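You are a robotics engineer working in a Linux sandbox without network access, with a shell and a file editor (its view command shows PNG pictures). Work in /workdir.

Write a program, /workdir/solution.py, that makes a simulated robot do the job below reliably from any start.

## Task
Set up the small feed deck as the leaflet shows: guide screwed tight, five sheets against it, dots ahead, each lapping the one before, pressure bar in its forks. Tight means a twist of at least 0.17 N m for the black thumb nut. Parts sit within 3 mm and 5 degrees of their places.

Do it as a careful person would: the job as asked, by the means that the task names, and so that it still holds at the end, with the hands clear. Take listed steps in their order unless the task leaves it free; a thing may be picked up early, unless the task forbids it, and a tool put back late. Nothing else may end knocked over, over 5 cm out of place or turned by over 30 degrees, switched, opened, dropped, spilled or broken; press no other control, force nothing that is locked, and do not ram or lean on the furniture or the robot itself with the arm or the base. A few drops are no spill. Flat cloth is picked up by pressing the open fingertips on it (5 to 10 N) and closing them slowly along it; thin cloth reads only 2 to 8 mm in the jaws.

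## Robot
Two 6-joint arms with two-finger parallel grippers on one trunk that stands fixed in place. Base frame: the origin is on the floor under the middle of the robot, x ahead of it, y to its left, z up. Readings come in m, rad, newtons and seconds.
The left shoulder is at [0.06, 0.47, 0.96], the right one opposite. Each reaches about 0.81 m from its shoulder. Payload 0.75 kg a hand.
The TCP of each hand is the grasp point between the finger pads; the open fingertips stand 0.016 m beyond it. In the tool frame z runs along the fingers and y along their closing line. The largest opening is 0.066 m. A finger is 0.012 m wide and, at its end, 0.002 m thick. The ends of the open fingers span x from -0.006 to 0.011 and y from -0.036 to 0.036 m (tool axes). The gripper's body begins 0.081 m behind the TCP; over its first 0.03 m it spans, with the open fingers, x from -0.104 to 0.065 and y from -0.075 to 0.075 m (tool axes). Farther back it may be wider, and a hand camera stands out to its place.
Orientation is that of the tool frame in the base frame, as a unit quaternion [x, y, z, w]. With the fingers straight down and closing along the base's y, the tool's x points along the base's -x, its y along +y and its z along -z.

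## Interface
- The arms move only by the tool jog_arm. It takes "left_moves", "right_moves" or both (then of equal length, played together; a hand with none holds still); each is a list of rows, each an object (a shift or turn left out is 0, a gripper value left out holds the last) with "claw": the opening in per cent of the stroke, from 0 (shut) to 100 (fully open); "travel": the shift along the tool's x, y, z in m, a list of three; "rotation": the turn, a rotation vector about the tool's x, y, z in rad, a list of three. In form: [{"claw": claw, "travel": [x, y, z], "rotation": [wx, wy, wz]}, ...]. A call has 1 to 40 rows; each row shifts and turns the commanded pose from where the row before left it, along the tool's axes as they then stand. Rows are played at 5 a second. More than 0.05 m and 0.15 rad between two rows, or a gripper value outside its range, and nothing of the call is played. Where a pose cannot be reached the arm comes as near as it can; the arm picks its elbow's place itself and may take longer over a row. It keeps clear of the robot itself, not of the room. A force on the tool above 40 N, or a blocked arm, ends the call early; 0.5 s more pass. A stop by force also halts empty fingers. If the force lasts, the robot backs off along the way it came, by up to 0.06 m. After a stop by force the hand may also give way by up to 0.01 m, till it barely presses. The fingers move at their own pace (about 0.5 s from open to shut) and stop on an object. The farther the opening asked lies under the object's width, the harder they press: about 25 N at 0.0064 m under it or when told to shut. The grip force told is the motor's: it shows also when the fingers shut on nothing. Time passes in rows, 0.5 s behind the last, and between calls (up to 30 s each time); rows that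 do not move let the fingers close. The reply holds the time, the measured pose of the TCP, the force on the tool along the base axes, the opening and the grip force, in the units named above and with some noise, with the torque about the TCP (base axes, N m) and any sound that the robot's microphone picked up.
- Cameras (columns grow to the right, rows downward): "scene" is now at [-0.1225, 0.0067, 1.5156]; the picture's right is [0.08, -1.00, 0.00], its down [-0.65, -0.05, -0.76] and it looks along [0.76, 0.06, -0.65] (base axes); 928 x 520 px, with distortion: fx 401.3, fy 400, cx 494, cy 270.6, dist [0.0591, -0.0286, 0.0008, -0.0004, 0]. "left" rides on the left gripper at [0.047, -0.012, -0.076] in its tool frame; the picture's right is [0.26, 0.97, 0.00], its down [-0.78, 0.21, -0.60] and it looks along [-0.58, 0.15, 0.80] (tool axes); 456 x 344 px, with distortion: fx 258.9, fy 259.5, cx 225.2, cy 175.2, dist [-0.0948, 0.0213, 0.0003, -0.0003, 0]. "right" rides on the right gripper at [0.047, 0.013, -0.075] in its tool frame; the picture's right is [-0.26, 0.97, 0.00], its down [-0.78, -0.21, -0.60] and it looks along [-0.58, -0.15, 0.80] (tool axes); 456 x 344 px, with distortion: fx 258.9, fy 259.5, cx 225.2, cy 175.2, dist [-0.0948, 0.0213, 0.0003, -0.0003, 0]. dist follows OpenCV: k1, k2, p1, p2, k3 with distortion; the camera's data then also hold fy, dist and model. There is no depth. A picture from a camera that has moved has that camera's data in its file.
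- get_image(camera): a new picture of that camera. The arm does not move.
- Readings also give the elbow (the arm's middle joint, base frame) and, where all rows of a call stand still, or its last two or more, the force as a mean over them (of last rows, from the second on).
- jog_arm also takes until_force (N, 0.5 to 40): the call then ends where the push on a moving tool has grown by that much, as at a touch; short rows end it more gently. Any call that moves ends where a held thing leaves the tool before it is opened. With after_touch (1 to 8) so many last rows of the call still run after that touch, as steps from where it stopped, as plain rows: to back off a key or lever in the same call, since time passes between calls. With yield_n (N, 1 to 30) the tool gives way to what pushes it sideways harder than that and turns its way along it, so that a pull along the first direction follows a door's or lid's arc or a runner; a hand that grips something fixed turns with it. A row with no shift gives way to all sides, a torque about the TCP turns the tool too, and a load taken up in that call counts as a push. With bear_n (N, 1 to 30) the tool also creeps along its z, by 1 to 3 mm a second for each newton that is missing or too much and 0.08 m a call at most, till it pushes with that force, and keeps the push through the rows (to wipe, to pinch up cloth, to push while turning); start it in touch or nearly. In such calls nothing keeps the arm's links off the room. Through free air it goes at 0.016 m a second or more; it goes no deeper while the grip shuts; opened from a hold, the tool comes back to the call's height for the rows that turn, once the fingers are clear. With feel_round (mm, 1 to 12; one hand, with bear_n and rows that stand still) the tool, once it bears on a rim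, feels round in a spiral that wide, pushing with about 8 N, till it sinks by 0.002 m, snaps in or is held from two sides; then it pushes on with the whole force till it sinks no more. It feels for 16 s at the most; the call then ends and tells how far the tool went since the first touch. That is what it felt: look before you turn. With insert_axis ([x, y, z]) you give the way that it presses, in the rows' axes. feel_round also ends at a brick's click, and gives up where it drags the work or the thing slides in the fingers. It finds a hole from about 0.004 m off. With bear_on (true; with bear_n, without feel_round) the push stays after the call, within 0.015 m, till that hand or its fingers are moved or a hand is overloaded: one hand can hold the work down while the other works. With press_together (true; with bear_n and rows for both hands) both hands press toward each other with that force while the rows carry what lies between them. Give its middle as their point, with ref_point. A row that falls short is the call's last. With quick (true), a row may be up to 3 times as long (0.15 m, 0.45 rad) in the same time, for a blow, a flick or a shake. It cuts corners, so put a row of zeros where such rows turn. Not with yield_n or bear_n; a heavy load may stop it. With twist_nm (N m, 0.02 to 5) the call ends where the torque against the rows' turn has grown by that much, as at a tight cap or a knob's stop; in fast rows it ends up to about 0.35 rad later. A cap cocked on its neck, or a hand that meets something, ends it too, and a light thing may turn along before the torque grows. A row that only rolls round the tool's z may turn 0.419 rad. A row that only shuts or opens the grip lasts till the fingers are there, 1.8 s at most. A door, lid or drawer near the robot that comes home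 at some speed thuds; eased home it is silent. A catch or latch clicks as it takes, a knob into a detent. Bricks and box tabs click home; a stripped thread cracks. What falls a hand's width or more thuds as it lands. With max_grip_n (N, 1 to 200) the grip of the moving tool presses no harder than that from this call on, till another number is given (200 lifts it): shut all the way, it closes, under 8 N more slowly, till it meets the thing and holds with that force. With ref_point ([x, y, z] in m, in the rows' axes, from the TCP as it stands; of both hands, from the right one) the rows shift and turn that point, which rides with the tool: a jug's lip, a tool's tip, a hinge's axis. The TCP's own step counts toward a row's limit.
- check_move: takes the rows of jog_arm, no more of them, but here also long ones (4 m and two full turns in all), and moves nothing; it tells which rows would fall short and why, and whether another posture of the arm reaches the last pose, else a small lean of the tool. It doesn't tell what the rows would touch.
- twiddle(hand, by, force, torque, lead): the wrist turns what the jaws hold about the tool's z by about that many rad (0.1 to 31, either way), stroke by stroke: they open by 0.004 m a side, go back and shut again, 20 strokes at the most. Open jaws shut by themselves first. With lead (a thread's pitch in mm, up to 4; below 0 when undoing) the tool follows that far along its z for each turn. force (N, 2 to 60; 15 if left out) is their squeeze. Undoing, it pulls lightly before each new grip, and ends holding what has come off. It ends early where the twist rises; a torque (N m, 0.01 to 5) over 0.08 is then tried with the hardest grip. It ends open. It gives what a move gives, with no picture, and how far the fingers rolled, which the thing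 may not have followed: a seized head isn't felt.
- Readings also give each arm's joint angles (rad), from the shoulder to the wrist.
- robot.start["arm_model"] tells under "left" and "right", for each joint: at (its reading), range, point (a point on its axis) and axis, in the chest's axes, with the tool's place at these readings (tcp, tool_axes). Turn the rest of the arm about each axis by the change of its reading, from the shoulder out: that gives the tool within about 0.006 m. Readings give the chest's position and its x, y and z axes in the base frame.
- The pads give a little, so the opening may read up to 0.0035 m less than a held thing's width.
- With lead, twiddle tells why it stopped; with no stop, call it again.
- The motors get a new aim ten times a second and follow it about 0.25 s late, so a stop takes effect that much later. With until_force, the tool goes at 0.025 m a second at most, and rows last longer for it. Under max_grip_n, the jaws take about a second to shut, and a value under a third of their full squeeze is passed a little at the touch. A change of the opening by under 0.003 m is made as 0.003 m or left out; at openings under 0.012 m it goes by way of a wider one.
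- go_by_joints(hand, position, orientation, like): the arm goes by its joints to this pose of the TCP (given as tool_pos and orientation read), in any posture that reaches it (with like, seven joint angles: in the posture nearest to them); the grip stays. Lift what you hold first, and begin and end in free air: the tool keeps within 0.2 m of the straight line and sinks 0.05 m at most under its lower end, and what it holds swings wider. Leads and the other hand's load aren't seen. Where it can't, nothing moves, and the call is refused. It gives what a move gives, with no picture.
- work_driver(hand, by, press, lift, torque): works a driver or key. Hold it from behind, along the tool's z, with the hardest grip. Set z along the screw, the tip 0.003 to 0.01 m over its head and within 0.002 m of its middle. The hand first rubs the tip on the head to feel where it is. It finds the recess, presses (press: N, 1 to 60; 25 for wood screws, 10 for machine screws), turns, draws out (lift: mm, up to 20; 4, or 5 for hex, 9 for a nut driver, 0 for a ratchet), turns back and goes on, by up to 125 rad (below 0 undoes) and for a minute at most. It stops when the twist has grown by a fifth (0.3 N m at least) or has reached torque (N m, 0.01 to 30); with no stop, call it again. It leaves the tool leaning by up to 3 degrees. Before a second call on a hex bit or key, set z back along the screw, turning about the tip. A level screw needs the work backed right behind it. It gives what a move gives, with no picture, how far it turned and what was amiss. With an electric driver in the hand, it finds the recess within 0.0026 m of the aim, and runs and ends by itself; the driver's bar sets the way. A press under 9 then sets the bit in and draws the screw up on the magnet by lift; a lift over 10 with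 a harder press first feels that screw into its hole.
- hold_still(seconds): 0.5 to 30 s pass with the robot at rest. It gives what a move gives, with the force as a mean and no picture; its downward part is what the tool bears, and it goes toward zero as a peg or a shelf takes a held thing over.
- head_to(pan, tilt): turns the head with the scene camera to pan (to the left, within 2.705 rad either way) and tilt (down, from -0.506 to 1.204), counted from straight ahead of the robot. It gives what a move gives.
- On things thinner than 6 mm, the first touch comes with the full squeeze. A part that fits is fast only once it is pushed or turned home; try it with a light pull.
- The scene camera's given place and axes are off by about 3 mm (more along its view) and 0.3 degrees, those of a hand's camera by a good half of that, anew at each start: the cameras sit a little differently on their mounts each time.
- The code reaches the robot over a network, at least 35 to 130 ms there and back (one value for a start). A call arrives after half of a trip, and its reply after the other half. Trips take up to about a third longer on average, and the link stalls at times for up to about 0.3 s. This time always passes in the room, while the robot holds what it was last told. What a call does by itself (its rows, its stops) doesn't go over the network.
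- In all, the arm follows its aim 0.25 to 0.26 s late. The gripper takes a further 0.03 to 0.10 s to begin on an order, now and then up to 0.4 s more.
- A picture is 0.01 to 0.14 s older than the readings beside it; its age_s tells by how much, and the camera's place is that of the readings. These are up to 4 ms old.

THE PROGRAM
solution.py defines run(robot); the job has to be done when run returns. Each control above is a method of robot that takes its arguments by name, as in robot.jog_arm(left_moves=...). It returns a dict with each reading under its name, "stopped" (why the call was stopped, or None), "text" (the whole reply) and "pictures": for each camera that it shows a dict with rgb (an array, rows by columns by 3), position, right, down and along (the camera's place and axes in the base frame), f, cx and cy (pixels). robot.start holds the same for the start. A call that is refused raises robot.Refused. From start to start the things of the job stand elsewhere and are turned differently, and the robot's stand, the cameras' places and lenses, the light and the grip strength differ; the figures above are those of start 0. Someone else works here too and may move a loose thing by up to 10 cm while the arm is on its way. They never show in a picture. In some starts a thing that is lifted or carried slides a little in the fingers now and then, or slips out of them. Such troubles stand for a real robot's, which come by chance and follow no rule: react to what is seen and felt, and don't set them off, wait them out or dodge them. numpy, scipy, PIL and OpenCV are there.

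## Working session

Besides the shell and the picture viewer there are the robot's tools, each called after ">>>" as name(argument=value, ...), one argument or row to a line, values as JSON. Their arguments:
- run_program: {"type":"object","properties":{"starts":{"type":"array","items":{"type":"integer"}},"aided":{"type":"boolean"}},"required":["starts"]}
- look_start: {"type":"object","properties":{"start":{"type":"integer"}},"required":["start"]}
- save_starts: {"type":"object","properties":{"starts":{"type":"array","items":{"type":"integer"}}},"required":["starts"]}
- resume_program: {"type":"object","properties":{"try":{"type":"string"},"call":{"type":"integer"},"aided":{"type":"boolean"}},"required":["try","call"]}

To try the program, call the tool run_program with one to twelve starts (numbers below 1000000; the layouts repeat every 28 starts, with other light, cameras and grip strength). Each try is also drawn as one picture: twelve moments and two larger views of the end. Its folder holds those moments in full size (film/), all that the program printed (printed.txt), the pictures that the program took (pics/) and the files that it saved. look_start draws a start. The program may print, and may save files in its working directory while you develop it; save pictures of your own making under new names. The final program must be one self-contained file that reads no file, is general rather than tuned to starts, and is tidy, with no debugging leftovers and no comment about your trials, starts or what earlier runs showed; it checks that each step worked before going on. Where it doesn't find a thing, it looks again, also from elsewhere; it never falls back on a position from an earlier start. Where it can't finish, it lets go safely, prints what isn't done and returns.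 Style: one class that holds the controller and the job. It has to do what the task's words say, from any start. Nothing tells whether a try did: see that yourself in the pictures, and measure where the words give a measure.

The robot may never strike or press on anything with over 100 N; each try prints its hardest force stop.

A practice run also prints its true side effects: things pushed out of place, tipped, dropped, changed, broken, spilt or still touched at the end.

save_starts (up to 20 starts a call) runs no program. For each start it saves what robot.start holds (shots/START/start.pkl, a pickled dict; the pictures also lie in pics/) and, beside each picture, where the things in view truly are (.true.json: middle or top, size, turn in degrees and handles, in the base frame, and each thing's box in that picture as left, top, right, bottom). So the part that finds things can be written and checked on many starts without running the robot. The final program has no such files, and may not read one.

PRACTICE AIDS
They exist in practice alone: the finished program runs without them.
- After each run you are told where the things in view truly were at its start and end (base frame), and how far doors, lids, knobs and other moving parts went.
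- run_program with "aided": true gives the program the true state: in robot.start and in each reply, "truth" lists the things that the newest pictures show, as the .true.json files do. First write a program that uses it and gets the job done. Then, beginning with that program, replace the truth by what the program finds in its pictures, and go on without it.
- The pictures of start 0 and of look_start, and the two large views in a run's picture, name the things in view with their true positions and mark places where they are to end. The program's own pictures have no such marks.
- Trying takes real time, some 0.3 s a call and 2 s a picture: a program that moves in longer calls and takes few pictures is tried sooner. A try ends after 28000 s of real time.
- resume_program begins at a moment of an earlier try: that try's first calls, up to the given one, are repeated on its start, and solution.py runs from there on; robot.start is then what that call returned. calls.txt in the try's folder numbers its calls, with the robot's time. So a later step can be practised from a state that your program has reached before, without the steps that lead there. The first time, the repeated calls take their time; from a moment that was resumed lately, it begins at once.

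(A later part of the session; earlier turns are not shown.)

>>> run_program(
  starts=[18,15,16,6,9,24],
  aided=true,
)

```text
start 18: the program ran to its end; ended at 1712 s after 302 calls; force stops 0; side effects: none; picture: runs/042_start18/film.png
truly, at the start (base frame, m): small feed deck middle [0.493, -0.145, 0.774], turned -90.0 degrees; aluminium guide middle [0.488, -0.34, 0.746], turned -90.0 degrees; small tag sheet middle [0.429, 0.045, 0.746], turned 2.0 degrees; small tag sheet middle [0.429, 0.129, 0.746], turned -1.0 degrees; small tag sheet middle [0.429, 0.213, 0.746], turned 1.0 degrees; small tag sheet middle [0.609, 0.103, 0.746], turned -2.0 degrees; small tag sheet middle [0.609, 0.187, 0.746], turned 1.0 degrees; pressure bar middle [0.556, -0.495, 0.758], turned 179.0 degrees; black thumb nut middle [0.533, -0.425, 0.743], turned 86.0 degrees; black thumb nut middle [0.605, -0.406, 0.743], turned -3.0 degrees; feed deck board middle [0.598, -0.145, 0.742], turned -90.0 degrees
truly, at the end (base frame, m): small feed deck middle [0.493, -0.145, 0.774], turned -90.0 degrees; aluminium guide middle [0.496, -0.07, 0.794], turned -89.0 degrees; small tag sheet middle [0.429, 0.045, 0.746], turned 2.0 degrees; small tag sheet middle [0.429, 0.129, 0.746], turned -1.0 degrees; small tag sheet middle [0.429, 0.213, 0.746], turned 1.0 degrees; small tag sheet middle [0.609, 0.103, 0.746], turned -2.0 degrees; small tag sheet middle [0.609, 0.187, 0.746], turned 1.0 degrees; pressure bar middle [0.556, -0.496, 0.758], turned 179.0 degrees; black thumb nut middle [0.533, -0.425, 0.743], turned 86.0 degrees; black thumb nut middle [0.605, -0.406, 0.743], turned -3.0 degrees; folded red t-shirt middle [0.481, -0.675, 0.761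], turned -89.0 degrees; folded red t-shirt middle [0.48, -0.683, 0.74], turned -91.0 degrees
Setback: the guide is not where it should be.
Setback: the guide slipped out of the fingers.
Setback: the guide was not found.
Setback: the guide is not where it should be.
Setback: the guide is not where it should be.
Setback: the guide was not found.
Setback: the guide was not found.
Setback: the guide was not found.
Setback: the guide is not where it should be.
Setback: the guide was not found.
Setback: the guide was not found.
Setback: the guide was not found.
done [0] g
g[1,-3,12] n[65,-351,-39] n[119,-370,-39] b[-43,-351,-44] s[-165,220,-32] s[-120,220,-34] s[-75,220,-34] s[-30,220,-34] s[15,220,-34]
calls 302 pictures 121 cpu 1758 t 1712

start 15: the program ran to its end; ended at 1206 s after 503 calls; force stops 0; side effects: none; picture: runs/042_start15/film.png
truly, at the start (base frame, m): small feed deck middle [0.377, 0.05, 0.774], turned -90.0 degrees; aluminium guide middle [0.372, -0.145, 0.746], turned -90.0 degrees; small tag sheet middle [0.312, 0.24, 0.746], turned 2.0 degrees; small tag sheet middle [0.312, 0.324, 0.746], turned -1.0 degrees; small tag sheet middle [0.312, 0.408, 0.746], turned 1.0 degrees; small tag sheet middle [0.492, 0.298, 0.746], turned -2.0 degrees; small tag sheet middle [0.492, 0.382, 0.746], turned 1.0 degrees; pressure bar middle [0.402, -0.299, 0.758], turned 0.0 degrees; black thumb nut middle [0.455, -0.213, 0.743], turned -162.0 degrees; black thumb nut middle [0.213, -0.151, 0.743], turned 168.0 degrees; feed deck board middle [0.482, 0.05, 0.742], turned -90.0 degrees; feed deck leaflet middle [0.658, 0.05, 0.869], turned -90.0 degrees
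truly, at the end (base frame, m): small feed deck middle [0.377, 0.05, 0.774], turned -90.0 degrees; aluminium guide middle [0.379, 0.128, 0.782], turned -90.0 degrees; small tag sheet middle [0.312, 0.24, 0.746], turned 2.0 degrees; small tag sheet middle [0.312, 0.324, 0.746], turned -1.0 degrees; small tag sheet middle [0.312, 0.408, 0.746], turned 1.0 degrees; small tag sheet middle [0.492, 0.298, 0.746], turned -2.0 degrees; small tag sheet middle [0.492, 0.382, 0.746], turned 1.0 degrees; pressure bar middle [0.402, -0.299, 0.758], turned 0.0 degrees; black thumb nut middle [0.423, 0.14, 0.782], turned -86.0 degrees; black thumb nut middle [0.213, -0.151, 0.743], turned 168.0 degrees; folded red t-shirt middle [0.381, -0.475, 0.761], turned -89.0 degrees; folded red t-shirt middle [0.38, -0.483, 0.74], turned -91.0 degrees
Setback: the nut slipped out of the fingers.
Setback: the nut was not found.
Setback: the nut was not found.
Setback: the nut was not found.
Setback: the nut was not found.
Setback: the nut was not found.
Setback: the nut was not found.
Setback: the nut was not found.
Setback: the nut is not where it should be.
Setback: the nut was not found.
Setback: the nut was not found.
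Setback: the nut is not where it should be.
Setback: the nut was not found.
done [3] n
g. n. n[124,0,0] b[-83,-349,-44] s[-165,220,-32] s[-120,220,-34] s[-75,220,-34] s[-30,220,-34] s[15,220,-34]
calls 503 pictures 158 cpu 261 t 1206

start 16: the program ran to its end; ended at 1541 s after 615 calls; force stops 0; side effects: none; picture: runs/042_start16/film.png
truly, at the start (base frame, m): small feed deck middle [0.493, 0.051, 0.774], turned -89.0 degrees; aluminium guide middle [0.493, -0.144, 0.746], turned -89.0 degrees; small tag sheet middle [0.423, 0.24, 0.746], turned 3.0 degrees; small tag sheet middle [0.421, 0.324, 0.746], turned 0.0 degrees; small tag sheet middle [0.419, 0.408, 0.746], turned 2.0 degrees; small tag sheet middle [0.602, 0.302, 0.746], turned -1.0 degrees; small tag sheet middle [0.6, 0.386, 0.746], turned 2.0 degrees; pressure bar middle [0.587, -0.296, 0.758], turned -4.0 degrees; black thumb nut middle [0.596, -0.227, 0.743], turned -91.0 degrees; black thumb nut middle [0.644, -0.208, 0.743], turned -27.0 degrees
truly, at the end (base frame, m): small feed deck middle [0.493, 0.052, 0.774], turned -88.0 degrees; aluminium guide middle [0.493, 0.13, 0.782], turned -88.0 degrees; small tag sheet middle [0.593, 0.023, 0.781], turned -89.0 degrees; small tag sheet middle [0.421, 0.324, 0.746], turned 0.0 degrees; small tag sheet middle [0.419, 0.408, 0.746], turned 2.0 degrees; small tag sheet middle [0.594, 0.025, 0.778], turned -89.0 degrees; small tag sheet middle [0.599, 0.387, 0.746], turned 2.0 degrees; pressure bar middle [0.587, -0.296, 0.758], turned -3.0 degrees; black thumb nut middle [0.537, 0.143, 0.782], turned -136.0 degrees; black thumb nut middle [0.412, 0.14, 0.782], turned 24.0 degrees; folded red t-shirt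 middle [0.481, -0.475, 0.761], turned -89.0 degrees; folded red t-shirt middle [0.48, -0.483, 0.74], turned -91.0 degrees
Setback: the guide slipped out of the fingers.
Setback: the guide slipped out of the fingers.
Setback: the guide is not where it should be.
Setback: the guide is not where it should be.
Setback: the nut slipped out of the fingers.
Setback: the sheet slipped out of the fingers.
Setback: no hand can take the sheet to its place.
Setback: the sheet slipped out of the fingers.
Setback: the sheet does not lie at its place.
Setback: no hand can take the sheet to its place.
Setback: the sheet is not where it should be.
Setback: no hand can take the sheet to its place.
Setback: the sheet is not where it should be.
Setback: the sheet is not where it should be.
Setback: the sheet is not where it should be.
Setback: the sheet is not where it should be.
Setback: no hand can take the sheet to its place.
done [6] ggss
g. n. n. b[-22,-350,-44] s. s[44,-1,1] s[89,-1,1] s[134,-1,1] s[179,-1,1]
calls 615 pictures 130 cpu 476 t 1541

start 6: the program ran to its end; ended at 3139 s after 747 calls; force stops 0; side effects: none; picture: runs/042_start6/film.png
truly, at the start (base frame, m): small feed deck middle [0.394, -0.141, 0.774], turned -90.0 degrees; aluminium guide middle [0.389, -0.336, 0.746], turned -90.0 degrees; small tag sheet middle [0.328, 0.048, 0.746], turned 2.0 degrees; small tag sheet middle [0.328, 0.132, 0.746], turned -1.0 degrees; small tag sheet middle [0.328, 0.216, 0.746], turned 1.0 degrees; small tag sheet middle [0.508, 0.107, 0.746], turned -2.0 degrees; small tag sheet middle [0.508, 0.191, 0.746], turned 1.0 degrees; pressure bar middle [0.42, -0.49, 0.758], turned 0.0 degrees; black thumb nut middle [0.252, -0.331, 0.743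], turned 13.0 degrees; black thumb nut middle [0.495, -0.43, 0.743], turned -151.0 degrees; feed deck board middle [0.499, -0.141, 0.742], turned -90.0 degrees; feed deck leaflet middle [0.674, -0.141, 0.869], turned -90.0 degrees
truly, at the end (base frame, m): small feed deck middle [0.394, -0.141, 0.774], turned -90.0 degrees; aluminium guide middle [0.395, -0.062, 0.782], turned -90.0 degrees; small tag sheet middle [0.494, -0.17, 0.778], turned -89.0 degrees; small tag sheet middle [0.359, -0.172, 0.78], turned -90.0 degrees; small tag sheet middle [0.313, -0.173, 0.78], turned -90.0 degrees; small tag sheet middle [0.448, -0.169, 0.78], turned -90.0 degrees; small tag sheet middle [0.404, -0.17, 0.78], turned -90.0 degrees; pressure bar middle [0.465, -0.244, 0.802], turned -61.0 degrees; black thumb nut middle [0.44, -0.051, 0.782], turned -19.0 degrees; black thumb nut middle [0.315, -0.051, 0.782], turned -155.0 degrees; folded red t-shirt middle [0.381, -0.675, 0.761], turned -89.0 degrees; folded red t-shirt middle [0.38, -0.683, 0.74], turned -91.0 degrees
Setback: the guide does not lie at its place.
Setback: the guide is not where it should be.
Setback: the nut slipped out of the fingers.
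Setback: the nut slipped out of the fingers.
Setback: the bar slipped out of the fingers.
Setback: the bar was not found.
Setback: the bar was not found.
Setback: the bar was not found.
Setback: the bar was not found.
Setback: the bar was not found.
Setback: the bar was not found.
Setback: the bar was not found.
Setback: the bar was not found.
Setback: the bar was not found.
Setback: the bar was not found.
Setback: the bar was not found.
done [10] nnb
g. n. n. b[-36,-103,0] s. s[-1,2,0] s. s. s[-1,-2,0]
calls 747 pictures 208 cpu 2893 t 3139

start 9: the program ran to its end; ended at 2424 s after 630 calls; force stops 0; side effects: none; picture: runs/042_start9/film.png
truly, at the start (base frame, m): small feed deck middle [0.385, -0.095, 0.774], turned -89.0 degrees; aluminium guide middle [0.385, -0.29, 0.746], turned -89.0 degrees; small tag sheet middle [0.315, 0.093, 0.746], turned 3.0 degrees; small tag sheet middle [0.313, 0.177, 0.746], turned 0.0 degrees; small tag sheet middle [0.31, 0.261, 0.746], turned 2.0 degrees; small tag sheet middle [0.493, 0.156, 0.746], turned -1.0 degrees; small tag sheet middle [0.491, 0.24, 0.746], turned 2.0 degrees; pressure bar middle [0.419, -0.443, 0.758], turned 1.0 degrees; black thumb nut middle [0.409, -0.384, 0.743], turned 37.0 degrees; black thumb nut middle [0.247, -0.294, 0.743], turned 6.0 degrees; feed deck board middle [0.49, -0.092, 0.742], turned -89.0 degrees; feed deck leaflet middle [0.665, -0.088, 0.869], turned -89.0 degrees
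truly, at the end (base frame, m): small feed deck middle [0.384, -0.095, 0.774], turned -89.0 degrees; aluminium guide middle [0.383, -0.017, 0.782], turned -88.0 degrees; small tag sheet middle [0.314, 0.093, 0.746], turned 3.0 degrees; small tag sheet middle [0.312, 0.177, 0.746], turned 0.0 degrees; small tag sheet middle [0.31, 0.261, 0.746], turned 2.0 degrees; small tag sheet middle [0.493, 0.156, 0.746], turned -1.0 degrees; small tag sheet middle [0.491, 0.24, 0.746], turned 2.0 degrees; pressure bar middle [0.418, -0.443, 0.758], turned 1.0 degrees; black thumb nut middle [0.429, -0.004, 0.782], turned 50.0 degrees; black thumb nut middle [0.304, -0.007, 0.782], turned 0.0 degrees; folded red t-shirt middle [0.381, -0.625, 0.761], turned -89.0 degrees; folded red t-shirt middle [0.38, -0.633, 0.74], turned -91.0 degrees
Setback: the guide is not where it should be.
Setback: the guide is no longer under the hand.
Setback: the guide does not lie at its place.
Setback: the guide is not where it should be.
Setback: the guide was not found.
Setback: the guide was not found.
Setback: the guide was not found.
Setback: the guide was not found.
Setback: the guide was not found.
Setback: the guide was not found.
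Setback: the guide was not found.
Setback: the nut slipped out of the fingers.
Setback: the right arm did not follow.
Setback: the right arm did not follow.
Setback: the right arm did not follow.
Setback: the right arm did not follow.
Setback: the right arm did not follow.
Setback: the right arm did not follow.
Setback: the right arm did not follow.
Setback: the right arm did not follow.
Setback: the right arm did not follow.
Setback: the right arm did not follow.
Setback: the right arm did not follow.
Setback: the right arm did not follow.
done [5] n
g. n. n. b[-82,-349,-44] s[-165,220,-32] s[-120,220,-34] s[-75,220,-34] s[-30,220,-34] s[15,220,-34]
calls 630 pictures 150 cpu 1627 t 2424

start 24: the program ran to its end; ended at 1938 s after 328 calls; force stops 0; side effects: none; picture: runs/042_start24/film.png
truly, at the start (base frame, m): small feed deck middle [0.379, -0.001, 0.774], turned -90.0 degrees; aluminium guide middle [0.374, -0.196, 0.746], turned -90.0 degrees; small tag sheet middle [0.314, 0.189, 0.746], turned 2.0 degrees; small tag sheet middle [0.314, 0.273, 0.746], turned -1.0 degrees; small tag sheet middle [0.314, 0.357, 0.746], turned 1.0 degrees; small tag sheet middle [0.494, 0.247, 0.746], turned -2.0 degrees; small tag sheet middle [0.494, 0.331, 0.746], turned 1.0 degrees; pressure bar middle [0.403, -0.35, 0.758], turned 0.0 degrees; black thumb nut middle [0.532, -0.283, 0.743], turned 176.0 degrees; black thumb nut middle [0.247, -0.283, 0.743], turned -115.0 degrees; feed deck board middle [0.484, -0.001, 0.742], turned -90.0 degrees; feed deck leaflet middle [0.66, -0.001, 0.869], turned -90.0 degrees
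truly, at the end (base frame, m): small feed deck middle [0.379, -0.001, 0.774], turned -90.0 degrees; aluminium guide middle [0.381, 0.072, 0.794], turned -90.0 degrees; small tag sheet middle [0.314, 0.189, 0.746], turned 2.0 degrees; small tag sheet middle [0.314, 0.273, 0.746], turned -1.0 degrees; small tag sheet middle [0.314, 0.357, 0.746], turned 1.0 degrees; small tag sheet middle [0.494, 0.247, 0.746], turned -2.0 degrees; small tag sheet middle [0.494, 0.331, 0.746], turned 1.0 degrees; pressure bar middle [0.403, -0.35, 0.758], turned 0.0 degrees; black thumb nut middle [0.532, -0.283, 0.743], turned 176.0 degrees; black thumb nut middle [0.247, -0.283, 0.743], turned -115.0 degrees; folded red t-shirt middle [0.381, -0.525, 0.761], turned -89.0 degrees; folded red t-shirt middle [0.38, -0.533, 0.74], turned -91.0 degrees
Setback: the guide is no longer under the hand.
Setback: the guide slipped out of the fingers.
Setback: the guide was not found.
Setback: the guide was not found.
Setback: the guide was not found.
Setback: the guide was not found.
Setback: the guide was not found.
Setback: the guide was not found.
Setback: the guide was not found.
Setback: the guide is not where it should be.
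Setback: no hand can take the guide to its place.
Setback: the guide was not found.
done [0] g
g[0,-6,12] n[105,-372,-39] n[-55,-372,-39] b[-84,-349,-44] s[-165,220,-32] s[-120,220,-34] s[-75,220,-34] s[-30,220,-34] s[15,220,-34]
calls 328 pictures 131 cpu 2015 t 1938
```

```bash
cd /workdir
for s in 18 24 9 6; do echo "=== $s"; awk '/step 1 /,0' runs/042_start$s/trace.txt | grep -v "settle\|steer\|fit DECK\|travel\|held\|scene fit" | cut -c1-150 | head -34; done
```

```text
=== 18
#### step 1 the guide on its studs
      pic 10 right fit GUIDE share 0.62 n 335 step [-0.5 -3.6 -0.5 -2.6  0.4  0. ]
      pic 10 right fit GUIDE share 0.68 n 360 step [-3.2  2.8  0.4 -1.9 -0.1  0. ]
      pic 10 right fit GUIDE share 0.94 n 498 step [-0.3  3.1  0.4  1.8  0.2  0. ]
      pic 10 right fit GUIDE share 0.94 n 498 step [ 0.1 -0.   0.   0.1  0.   0. ]
  [38-38] recognise True guide [  -4.73 -194.83    0.      0.05    0.01   -0.07] err [  0.4  -0.2  -0.5   0.    0.1 -90.   -0.3]
  [33-38] search None guide [  -4.73 -194.83    0.      0.05    0.01   -0.07] err [  0.4  -0.2  -0.5   0.    0.1 -90.   -0.3]
  [38-38] lies_at False guide [  -4.73 -194.83    0.      0.05    0.01   -0.07] err [  0.4  -0.2  -0.5   0.    0.1 -90.   -0.3]
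  [38-38] plan right cost 0.1 staged False grip [  0.23 -26.    23.32   0.   170.     0.  ] end [ 2.4 78.5 37.   0.   0.   0. ]
      pic 11 right fit GUIDE share 0.40 n 84 step [ 1.3  2.9  0.  -0.3  0.  -0.1]
      pic 11 right fit GUIDE share 0.60 n 75 step [ 1.2  1.5  0.3 -2.   0.1  0. ]
      pic 11 right fit GUIDE share 0.60 n 150 step [ 0.1 -1.   0.   1.5  0.   2.7]
      pic 11 right fit GUIDE share 0.59 n 149 step [ 0.  -0.1 -0.  -0.   0.   0. ]
  [40-40] recognise True guide [ -15.06 -188.55   -0.      0.      0.04  179.74] err [ -9.3   0.5  -0.5   0.    0.  -91.  179.5]
  [38-40] pick 
  [40-40] plan right cost 0.9 staged False grip [  0.23 -26.    23.32   0.   170.     0.  ] end [ 2.4 78.5 37.   0.   0.   0. ]
      pic 12 right fit GUIDE share 0.12 n 20 step [ 2.3 -0.9 -1.1  0.6 -1.9  1.1]
      pic 12 right fit GUIDE share 0.13 n 26 step [-0.2 -1.1 -0.9  0.4 -0.1 -0.4]
      pic 12 right fit GUIDE share 0.06 n 7 step [ 0.7  2.  -0.6 -0.1 -0.9  1.9]
      pic 12 right fit GUIDE share 0.04 n 11 step [ 0.3  0.1 -0.  -0.  -0.   0.6]
  [42-42] recognise False guide [ -15.06 -188.55   -0.      0.      0.04  179.74] err [-50.3  14.5  -0.5   0.    0.  -91.  179.5]
  [40-42] pick raised the guide is not where it should be
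Setback: the guide is not where it should be.
  [42-44] let_go 
  [42-44] free_hands 
      pic 15 right fit GUIDE share 0.88 n 454 step [-1.6  1.4 -0.4  0.9 -0.2  0.1]
      pic 15 right fit GUIDE share 0.88 n 457 step [-1.5 -4.8 -0.5  0.9 -0.2  0.1]
      pic 15 right fit GUIDE share 0.23 n 113 step [-1.4 -4.5 -0.2 -0.4 -0.5 -0.2]
      pic 15 right fit GUIDE share 0.87 n 440 step [ 0.1 -0.1  0.   0.1 -0.   0. ]
  [51-51] recognise True guide [ -65.79 -174.05    0.02    0.1     0.     -1.13] err [  0.4  -0.1  -0.5   0.    0.1 -91.   -1.3]
  [47-51] search None guide [ -65.79 -174.05    0.02    0.1     0.     -1.13] err [  0.4  -0.1  -0.5   0.    0.1 -91.   -1.3]
  [51-51] lies_at False guide [ -65.79 -174.05    0.02    0.1     0.     -1.13] err [  0.4  -0.1  -0.5   0.    0.1 -91.   -1.3]
  [51-51] plan right cost 0.1 staged False grip [  0.23 -26.    23.32   0.   170.     0.  ] end [ 2.4 78.5 37.   0.   0.   0. ]
      pic 16 right fit GUIDE share 0.87 n 183 step [-0.4 -0.2  0.5 -0.2  0.3 -0.1]
=== 24
#### step 1 the guide on its studs
  [33-33] lies_at False guide [  -3.76 -195.6     0.      0.     -0.01   -0.17] err [ -1.5   0.6  -0.5   0.    0.  -90.   -0.1]
  [33-33] plan right cost 0.6 staged False grip [ -1.54 -26.    24.11   0.   160.     0.  ] end [ 2.4 78.5 37.   0.   0.   0. ]
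      pic 9 right fit GUIDE share 0.90 n 189 step [-1.3 -0.3  0.8  0.2 -0.1  0.2]
      pic 9 right fit GUIDE share 0.90 n 189 step [-1.3  1.7  0.8  0.2 -0.1  0.2]
      pic 9 right fit GUIDE share 0.30 n 84 step [-0.1  2.   0.2 -2.1  0.1 -3.1]
      pic 9 right fit GUIDE share 0.89 n 190 step [-0.1 -0.   0.3  0.2 -0.2  0. ]
  [35-35] recognise True guide [  -4.63 -195.89    0.33    0.25   -0.15    0.08] err [  8.4  -2.1  -0.8   0.    0.3 -90.    0.2]
      pic 10 right fit GUIDE share 0.00 n 0 step [ 0.  -0.6 -0.   0.   0.   0.1]
  [33-37] pick raised the guide is no longer under the hand
Setback: the guide is no longer under the hand.
  [37-39] let_go 
  [37-39] free_hands 
      pic 13 right fit GUIDE share 0.97 n 336 step [-2.5  0.7  0.1  0.2 -0.1  0.1]
      pic 13 right fit GUIDE share 0.97 n 336 step [ 0.7 -2.6  0.1  0.2 -0.1  0.1]
      pic 13 right fit GUIDE share 0.32 n 177 step [ 0.3 -6.4 -0.8 -0.1 -0.3 -0.2]
      pic 13 right fit GUIDE share 0.97 n 336 step [-0.   0.   0.   0.  -0.1 -0. ]
  [46-46] recognise True guide [  60.26 -216.37    0.04    0.03   -0.06    0.13] err [ -0.5   0.3  -0.5   0.    0.1 -90.    0.2]
  [42-46] search None guide [  60.26 -216.37    0.04    0.03   -0.06    0.13] err [ -0.5   0.3  -0.5   0.    0.1 -90.    0.2]
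  [46-46] lies_at False guide [  60.26 -216.37    0.04    0.03   -0.06    0.13] err [ -0.5   0.3  -0.5   0.    0.1 -90.    0.2]
  [46-46] plan right cost 0.7 staged False grip [-16.54 -26.    24.11   0.   160.     0.  ] end [ 2.4 78.5 37.   0.   0.   0. ]
      pic 14 right fit GUIDE share 0.88 n 192 step [-0.1 -0.6 -0.1  0.1  0.   0.1]
      pic 14 right fit GUIDE share 0.88 n 191 step [ 1.9  1.5 -0.1  0.   0.1  0.1]
      pic 14 right fit GUIDE share 0.39 n 113 step [-4.6 -0.7  0.8 -0.6 -1.1 -1.1]
      pic 14 right fit GUIDE share 0.88 n 192 step [ 0. -0. -0.  0.  0.  0.]
  [48-48] recognise True guide [  60.05 -216.96   -0.01    0.02    0.01    0.25] err [ -0.3   0.9  -0.5   0.    0.  -90.    0.3]
      pic 15 right fit GUIDE share 0.90 n 119 step [ 0.2 -0.1  0.6  0.   0.1 -0. ]
      pic 16 right fit GUIDE share 0.88 n 115 step [0.1 0.3 0.4 0.  0.  0.1]
  [46-56] pick 
      pic 17 right fit GUIDE share 0.92 n 46 step [-0.   0.  -0.  -0.8  0.5 -0.1]
      pic 17 right fit GUIDE share 1.00 n 55 step [  5.    3.5 -10.9   2.2  -0.9  -0.8]
   INJECT drop of guide at call 61 row 0
  [58-61] lower raised the guide slipped out of the fingers
Setback: the guide slipped out of the fingers.
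=== 9
#### step 1 the guide on its studs
  [33-33] lies_at False guide [  -3.07 -196.36    0.     -0.02   -0.03   -0.28] err [ -1.8   1.4  -0.5   0.    0.  -89.    1.1]
  [33-33] plan right cost 0.0 staged False grip [  2. -26.  22.   0. 180.   0.] end [ 2.4 78.5 37.   0.   0.   0. ]
      pic 9 right fit GUIDE share 0.25 n 57 step [-4.4 -1.9  3.1  3.9  0.6  0.1]
      pic 9 right fit GUIDE share 0.70 n 205 step [-2.9 -1.1 -2.   3.8  0.4  0.2]
      pic 9 right fit GUIDE share 0.89 n 68 step [-2.4 -2.2 -0.8  0.   1.1  0.3]
      pic 9 right fit GUIDE share 0.68 n 193 step [-4.2 -0.5 -0.   0.1 -0.   0.1]
  [35-35] recognise False guide [  -3.07 -196.36    0.     -0.02   -0.03   -0.28] err [ 24.2 -14.6  -0.5   0.    0.  -89.    1.1]
  [33-35] pick raised the guide is not where it should be
Setback: the guide is not where it should be.
  [35-37] let_go 
  [35-37] free_hands 
      pic 12 right fit GUIDE share 0.91 n 493 step [-2.5  1.6 -0.5  0.9 -0.1  0.1]
      pic 12 right fit GUIDE share 0.65 n 344 step [ 1.5 -0.3 -2.4 -1.1 -1.  -1. ]
      pic 12 right fit GUIDE share 0.38 n 208 step [ 1.  -2.6 -2.5  2.6 -0.7 -0.2]
      pic 12 right fit GUIDE share 0.91 n 491 step [ 0.2 -0.1  0.   0.1  0.1 -0. ]
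  [44-44] recognise True guide [  53.35 -232.12    0.02    0.12    0.05   -0.08] err [ -0.1   0.8  -0.5   0.    0.1 -88.    1.3]
  [40-44] search None guide [  53.35 -232.12    0.02    0.12    0.05   -0.08] err [ -0.1   0.8  -0.5   0.    0.1 -88.    1.3]
  [44-44] lies_at False guide [  53.35 -232.12    0.02    0.12    0.05   -0.08] err [ -0.1   0.8  -0.5   0.    0.1 -88.    1.3]
  [44-44] plan right cost 0.0 staged False grip [  2. -26.  22.   0. 180.   0.] end [ 2.4 78.5 37.   0.   0.   0. ]
      pic 13 right fit GUIDE share 0.81 n 167 step [-0.2 -0.4  0.3 -0.1  0.2  0.1]
      pic 13 right fit GUIDE share 0.81 n 168 step [-0.2  1.6  0.3 -0.   0.2  0.1]
      pic 13 right fit GUIDE share 0.28 n 79 step [-4.   1.6  0.6 -2.  -1.7 -2.2]
      pic 13 right fit GUIDE share 0.80 n 166 step [-0.   0.   0.1  0.1  0.1 -0. ]
  [46-46] recognise True guide [  53.23 -232.44    0.1     0.12    0.11   -0.03] err [  0.    1.1  -0.6   0.    0.2 -88.    1.4]
      pic 14 right fit GUIDE share 0.63 n 76 step [-0.6  0.2  0.1  0.   0.   0.1]
  [44-48] pick raised the guide is no longer under the hand
Setback: the guide is no longer under the hand.
  [48-50] let_go 
  [48-50] free_hands 
      pic 17 right fit GUIDE share 0.90 n 484 step [-2.6  1.5 -0.1  0.8  0.1  0.2]
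      pic 17 right fit GUIDE share 0.90 n 483 step [ 0.6 -1.6 -0.1  0.8  0.1  0.2]
      pic 17 right fit GUIDE share 0.53 n 287 step [ 3.9 -2.3 -3.1  1.8  0.2  0. ]
      pic 17 right fit GUIDE share 0.91 n 488 step [ 0.  -0.1  0.   0.1  0.1 -0. ]
=== 6
#### step 1 the guide on its studs
  [33-33] lies_at False guide [  -3.06 -196.15   -0.02   -0.01    0.09   -0.25] err [ -2.2   1.1  -0.5   0.    0.1 -90.   -0.2]
  [33-33] plan right cost 0.0 staged False grip [  2. -26.  22.   0. 180.   0.] end [ 2.4 78.5 37.   0.   0.   0. ]
      pic 9 right fit GUIDE share 0.74 n 150 step [-2.4  1.5 -0.3 -0.2  0.1  0.3]
      pic 9 right fit GUIDE share 0.73 n 149 step [-0.4  1.5 -0.3 -0.2  0.1  0.3]
      pic 9 right fit GUIDE share 0.58 n 159 step [ 0.1  3.4 -0.1 -0.2  0.  -0.1]
      pic 9 right fit GUIDE share 0.73 n 149 step [-0.   0.  -0.2 -0.1  0.2  0. ]
  [35-35] recognise True guide [  -5.57 -194.62   -0.16   -0.12    0.22    0.09] err [  0.3  -0.4  -0.3   0.    0.3 -90.    0.2]
      pic 10 right fit GUIDE share 0.56 n 65 step [ 0.4  0.2  0.2 -0.   0.1  0. ]
      pic 11 right fit GUIDE share 0.56 n 63 step [-0.   0.2 -0.2 -0.  -0.1 -0.1]
  [33-42] pick 
      pic 12 right fit GUIDE share 0.68 n 26 step [-0.  -0.3 -0.1 -2.6  0.1 -0. ]
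      pic 12 right fit GUIDE share 1.00 n 40 step [ 1.9  3.6 -6.  -5.  -0.8 -0.4]
  [65-67] let_go 
      pic 13 right fit FITTED_GUIDE share 0.89 n 145 step [-1.   0.3  0.3  0.1  0.1  0.1]
      pic 13 right fit FITTED_GUIDE share 0.89 n 145 step [1.6 0.3 0.2 0.1 0.1 0.1]
      pic 13 right fit FITTED_GUIDE share 0.88 n 163 step [0.  0.1 0.3 0.3 0.2 0. ]
      pic 13 right fit FITTED_GUIDE share 0.87 n 158 step [-0.4 -0.1  0.   0.   0.  -0.1]
  [69-69] recognise True guide [   1.33   79.06   37.01   -0.01    0.03 -179.98] err [  -0.2   -0.1   -1.5    0.     0.   -90.  -179.9]
  [67-69] lies_at False guide [   1.33   79.06   37.01   -0.01    0.03 -179.98] err [  -0.2   -0.1   -1.5    0.     0.   -90.  -179.9]
Setback: the guide does not lie at its place.
  [69-69] free_hands 
      pic 15 right fit FITTED_GUIDE share 0.92 n 228 step [ 0.  -0.1  0.2  1.9  0.3 -0. ]
      pic 15 right fit FITTED_GUIDE share 0.90 n 226 step [ 2.7 -0.1  0.1  1.9  0.3 -0. ]
      pic 15 right fit FITTED_GUIDE share 0.91 n 150 step [ 0.  -0.4  0.2 -1.3  0.1  0.2]
      pic 15 right fit FITTED_GUIDE share 0.91 n 184 step [-0.1  0.  -0.1  0.   0.1  0. ]
  [74-74] recognise True guide [   1.33   78.99   36.95   -0.17    0.05 -179.99] err [  -0.3    0.    -1.4    0.     0.1  -90.  -179.9]
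  [72-74] lies_at False guide [   1.33   78.99   36.95   -0.17    0.05 -179.99] err [  -0.3    0.    -1.4    0.     0.1  -90.  -179.9]
  [74-74] plan right cost 0.3 staged False grip [   4.04  -26.     22.69   -0.   -168.     -0.  ] end [ 2.4 78.5 37.   0.   0.   0. ]
      pic 16 right fit GUIDE share 0.49 n 93 step [ 2.1 -1.7  1.4 -0.3  0.2 -0.1]
      pic 16 right fit GUIDE share 0.43 n 73 step [-0.1 -1.8  0.9 -0.7  0.2 -0.1]
      pic 16 right fit GUIDE share 0.64 n 155 step [ 1.   0.9  3.4  1.6 -1.2 -0.7]
  [76-76] recognise True guide [ 4.49 78.24 41.74  1.38 -0.95 -0.76] err [ -3.2   1.   -6.2   0.    1.7 -90.   -0.7]
  [74-76] pick 
```

```bash
cd /workdir && wc -l *.py && cat build.sh
```

```text
    15 a1.py
    18 a2.py
   128 arm.py
    60 base.py
   422 core.py
    26 dbg.py
   152 devlib.py
    13 e1.py
    17 e10.py
    25 e11.py
    24 e12.py
    43 e13.py
    32 e14.py
    34 e15.py
    38 e16.py
    32 e17.py
    12 e18.py
    30 e19.py
    24 e2.py
    24 e3.py
    33 e4.py
    31 e5.py
    36 e6.py
    36 e7.py
    33 e8.py
    38 e9.py
     9 ed.py
   142 full.py
    13 g1.py
    14 g2.py
    12 hs.py
   372 job1.py
   318 job2.py
   271 job3.py
    79 kinds.py
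    20 lg.py
     4 main.py
    17 n1.py
    52 p1.py
    15 p2.py
    18 p3.py
    18 p4.py
    19 sh.py
    62 shapes.py
    17 show.py
  1946 solution.py
    30 sv.py
    17 top.py
    14 truth.py
  1652 vision.py
    12 zoom.py
  6519 total
#!/bin/sh
# usage: build.sh exp.py  (dev build)   |   build.sh (final build)
cd /workdir
cat core.py shapes.py arm.py kinds.py job[0-9].py > vision.py
if [ -n "$1" ]; then cat vision.py devlib.py "$@" > solution.py; else cat vision.py main.py > solution.py; fi
python3 -c "import ast;ast.parse(open('solution.py').read())" && wc -l solution.py
```

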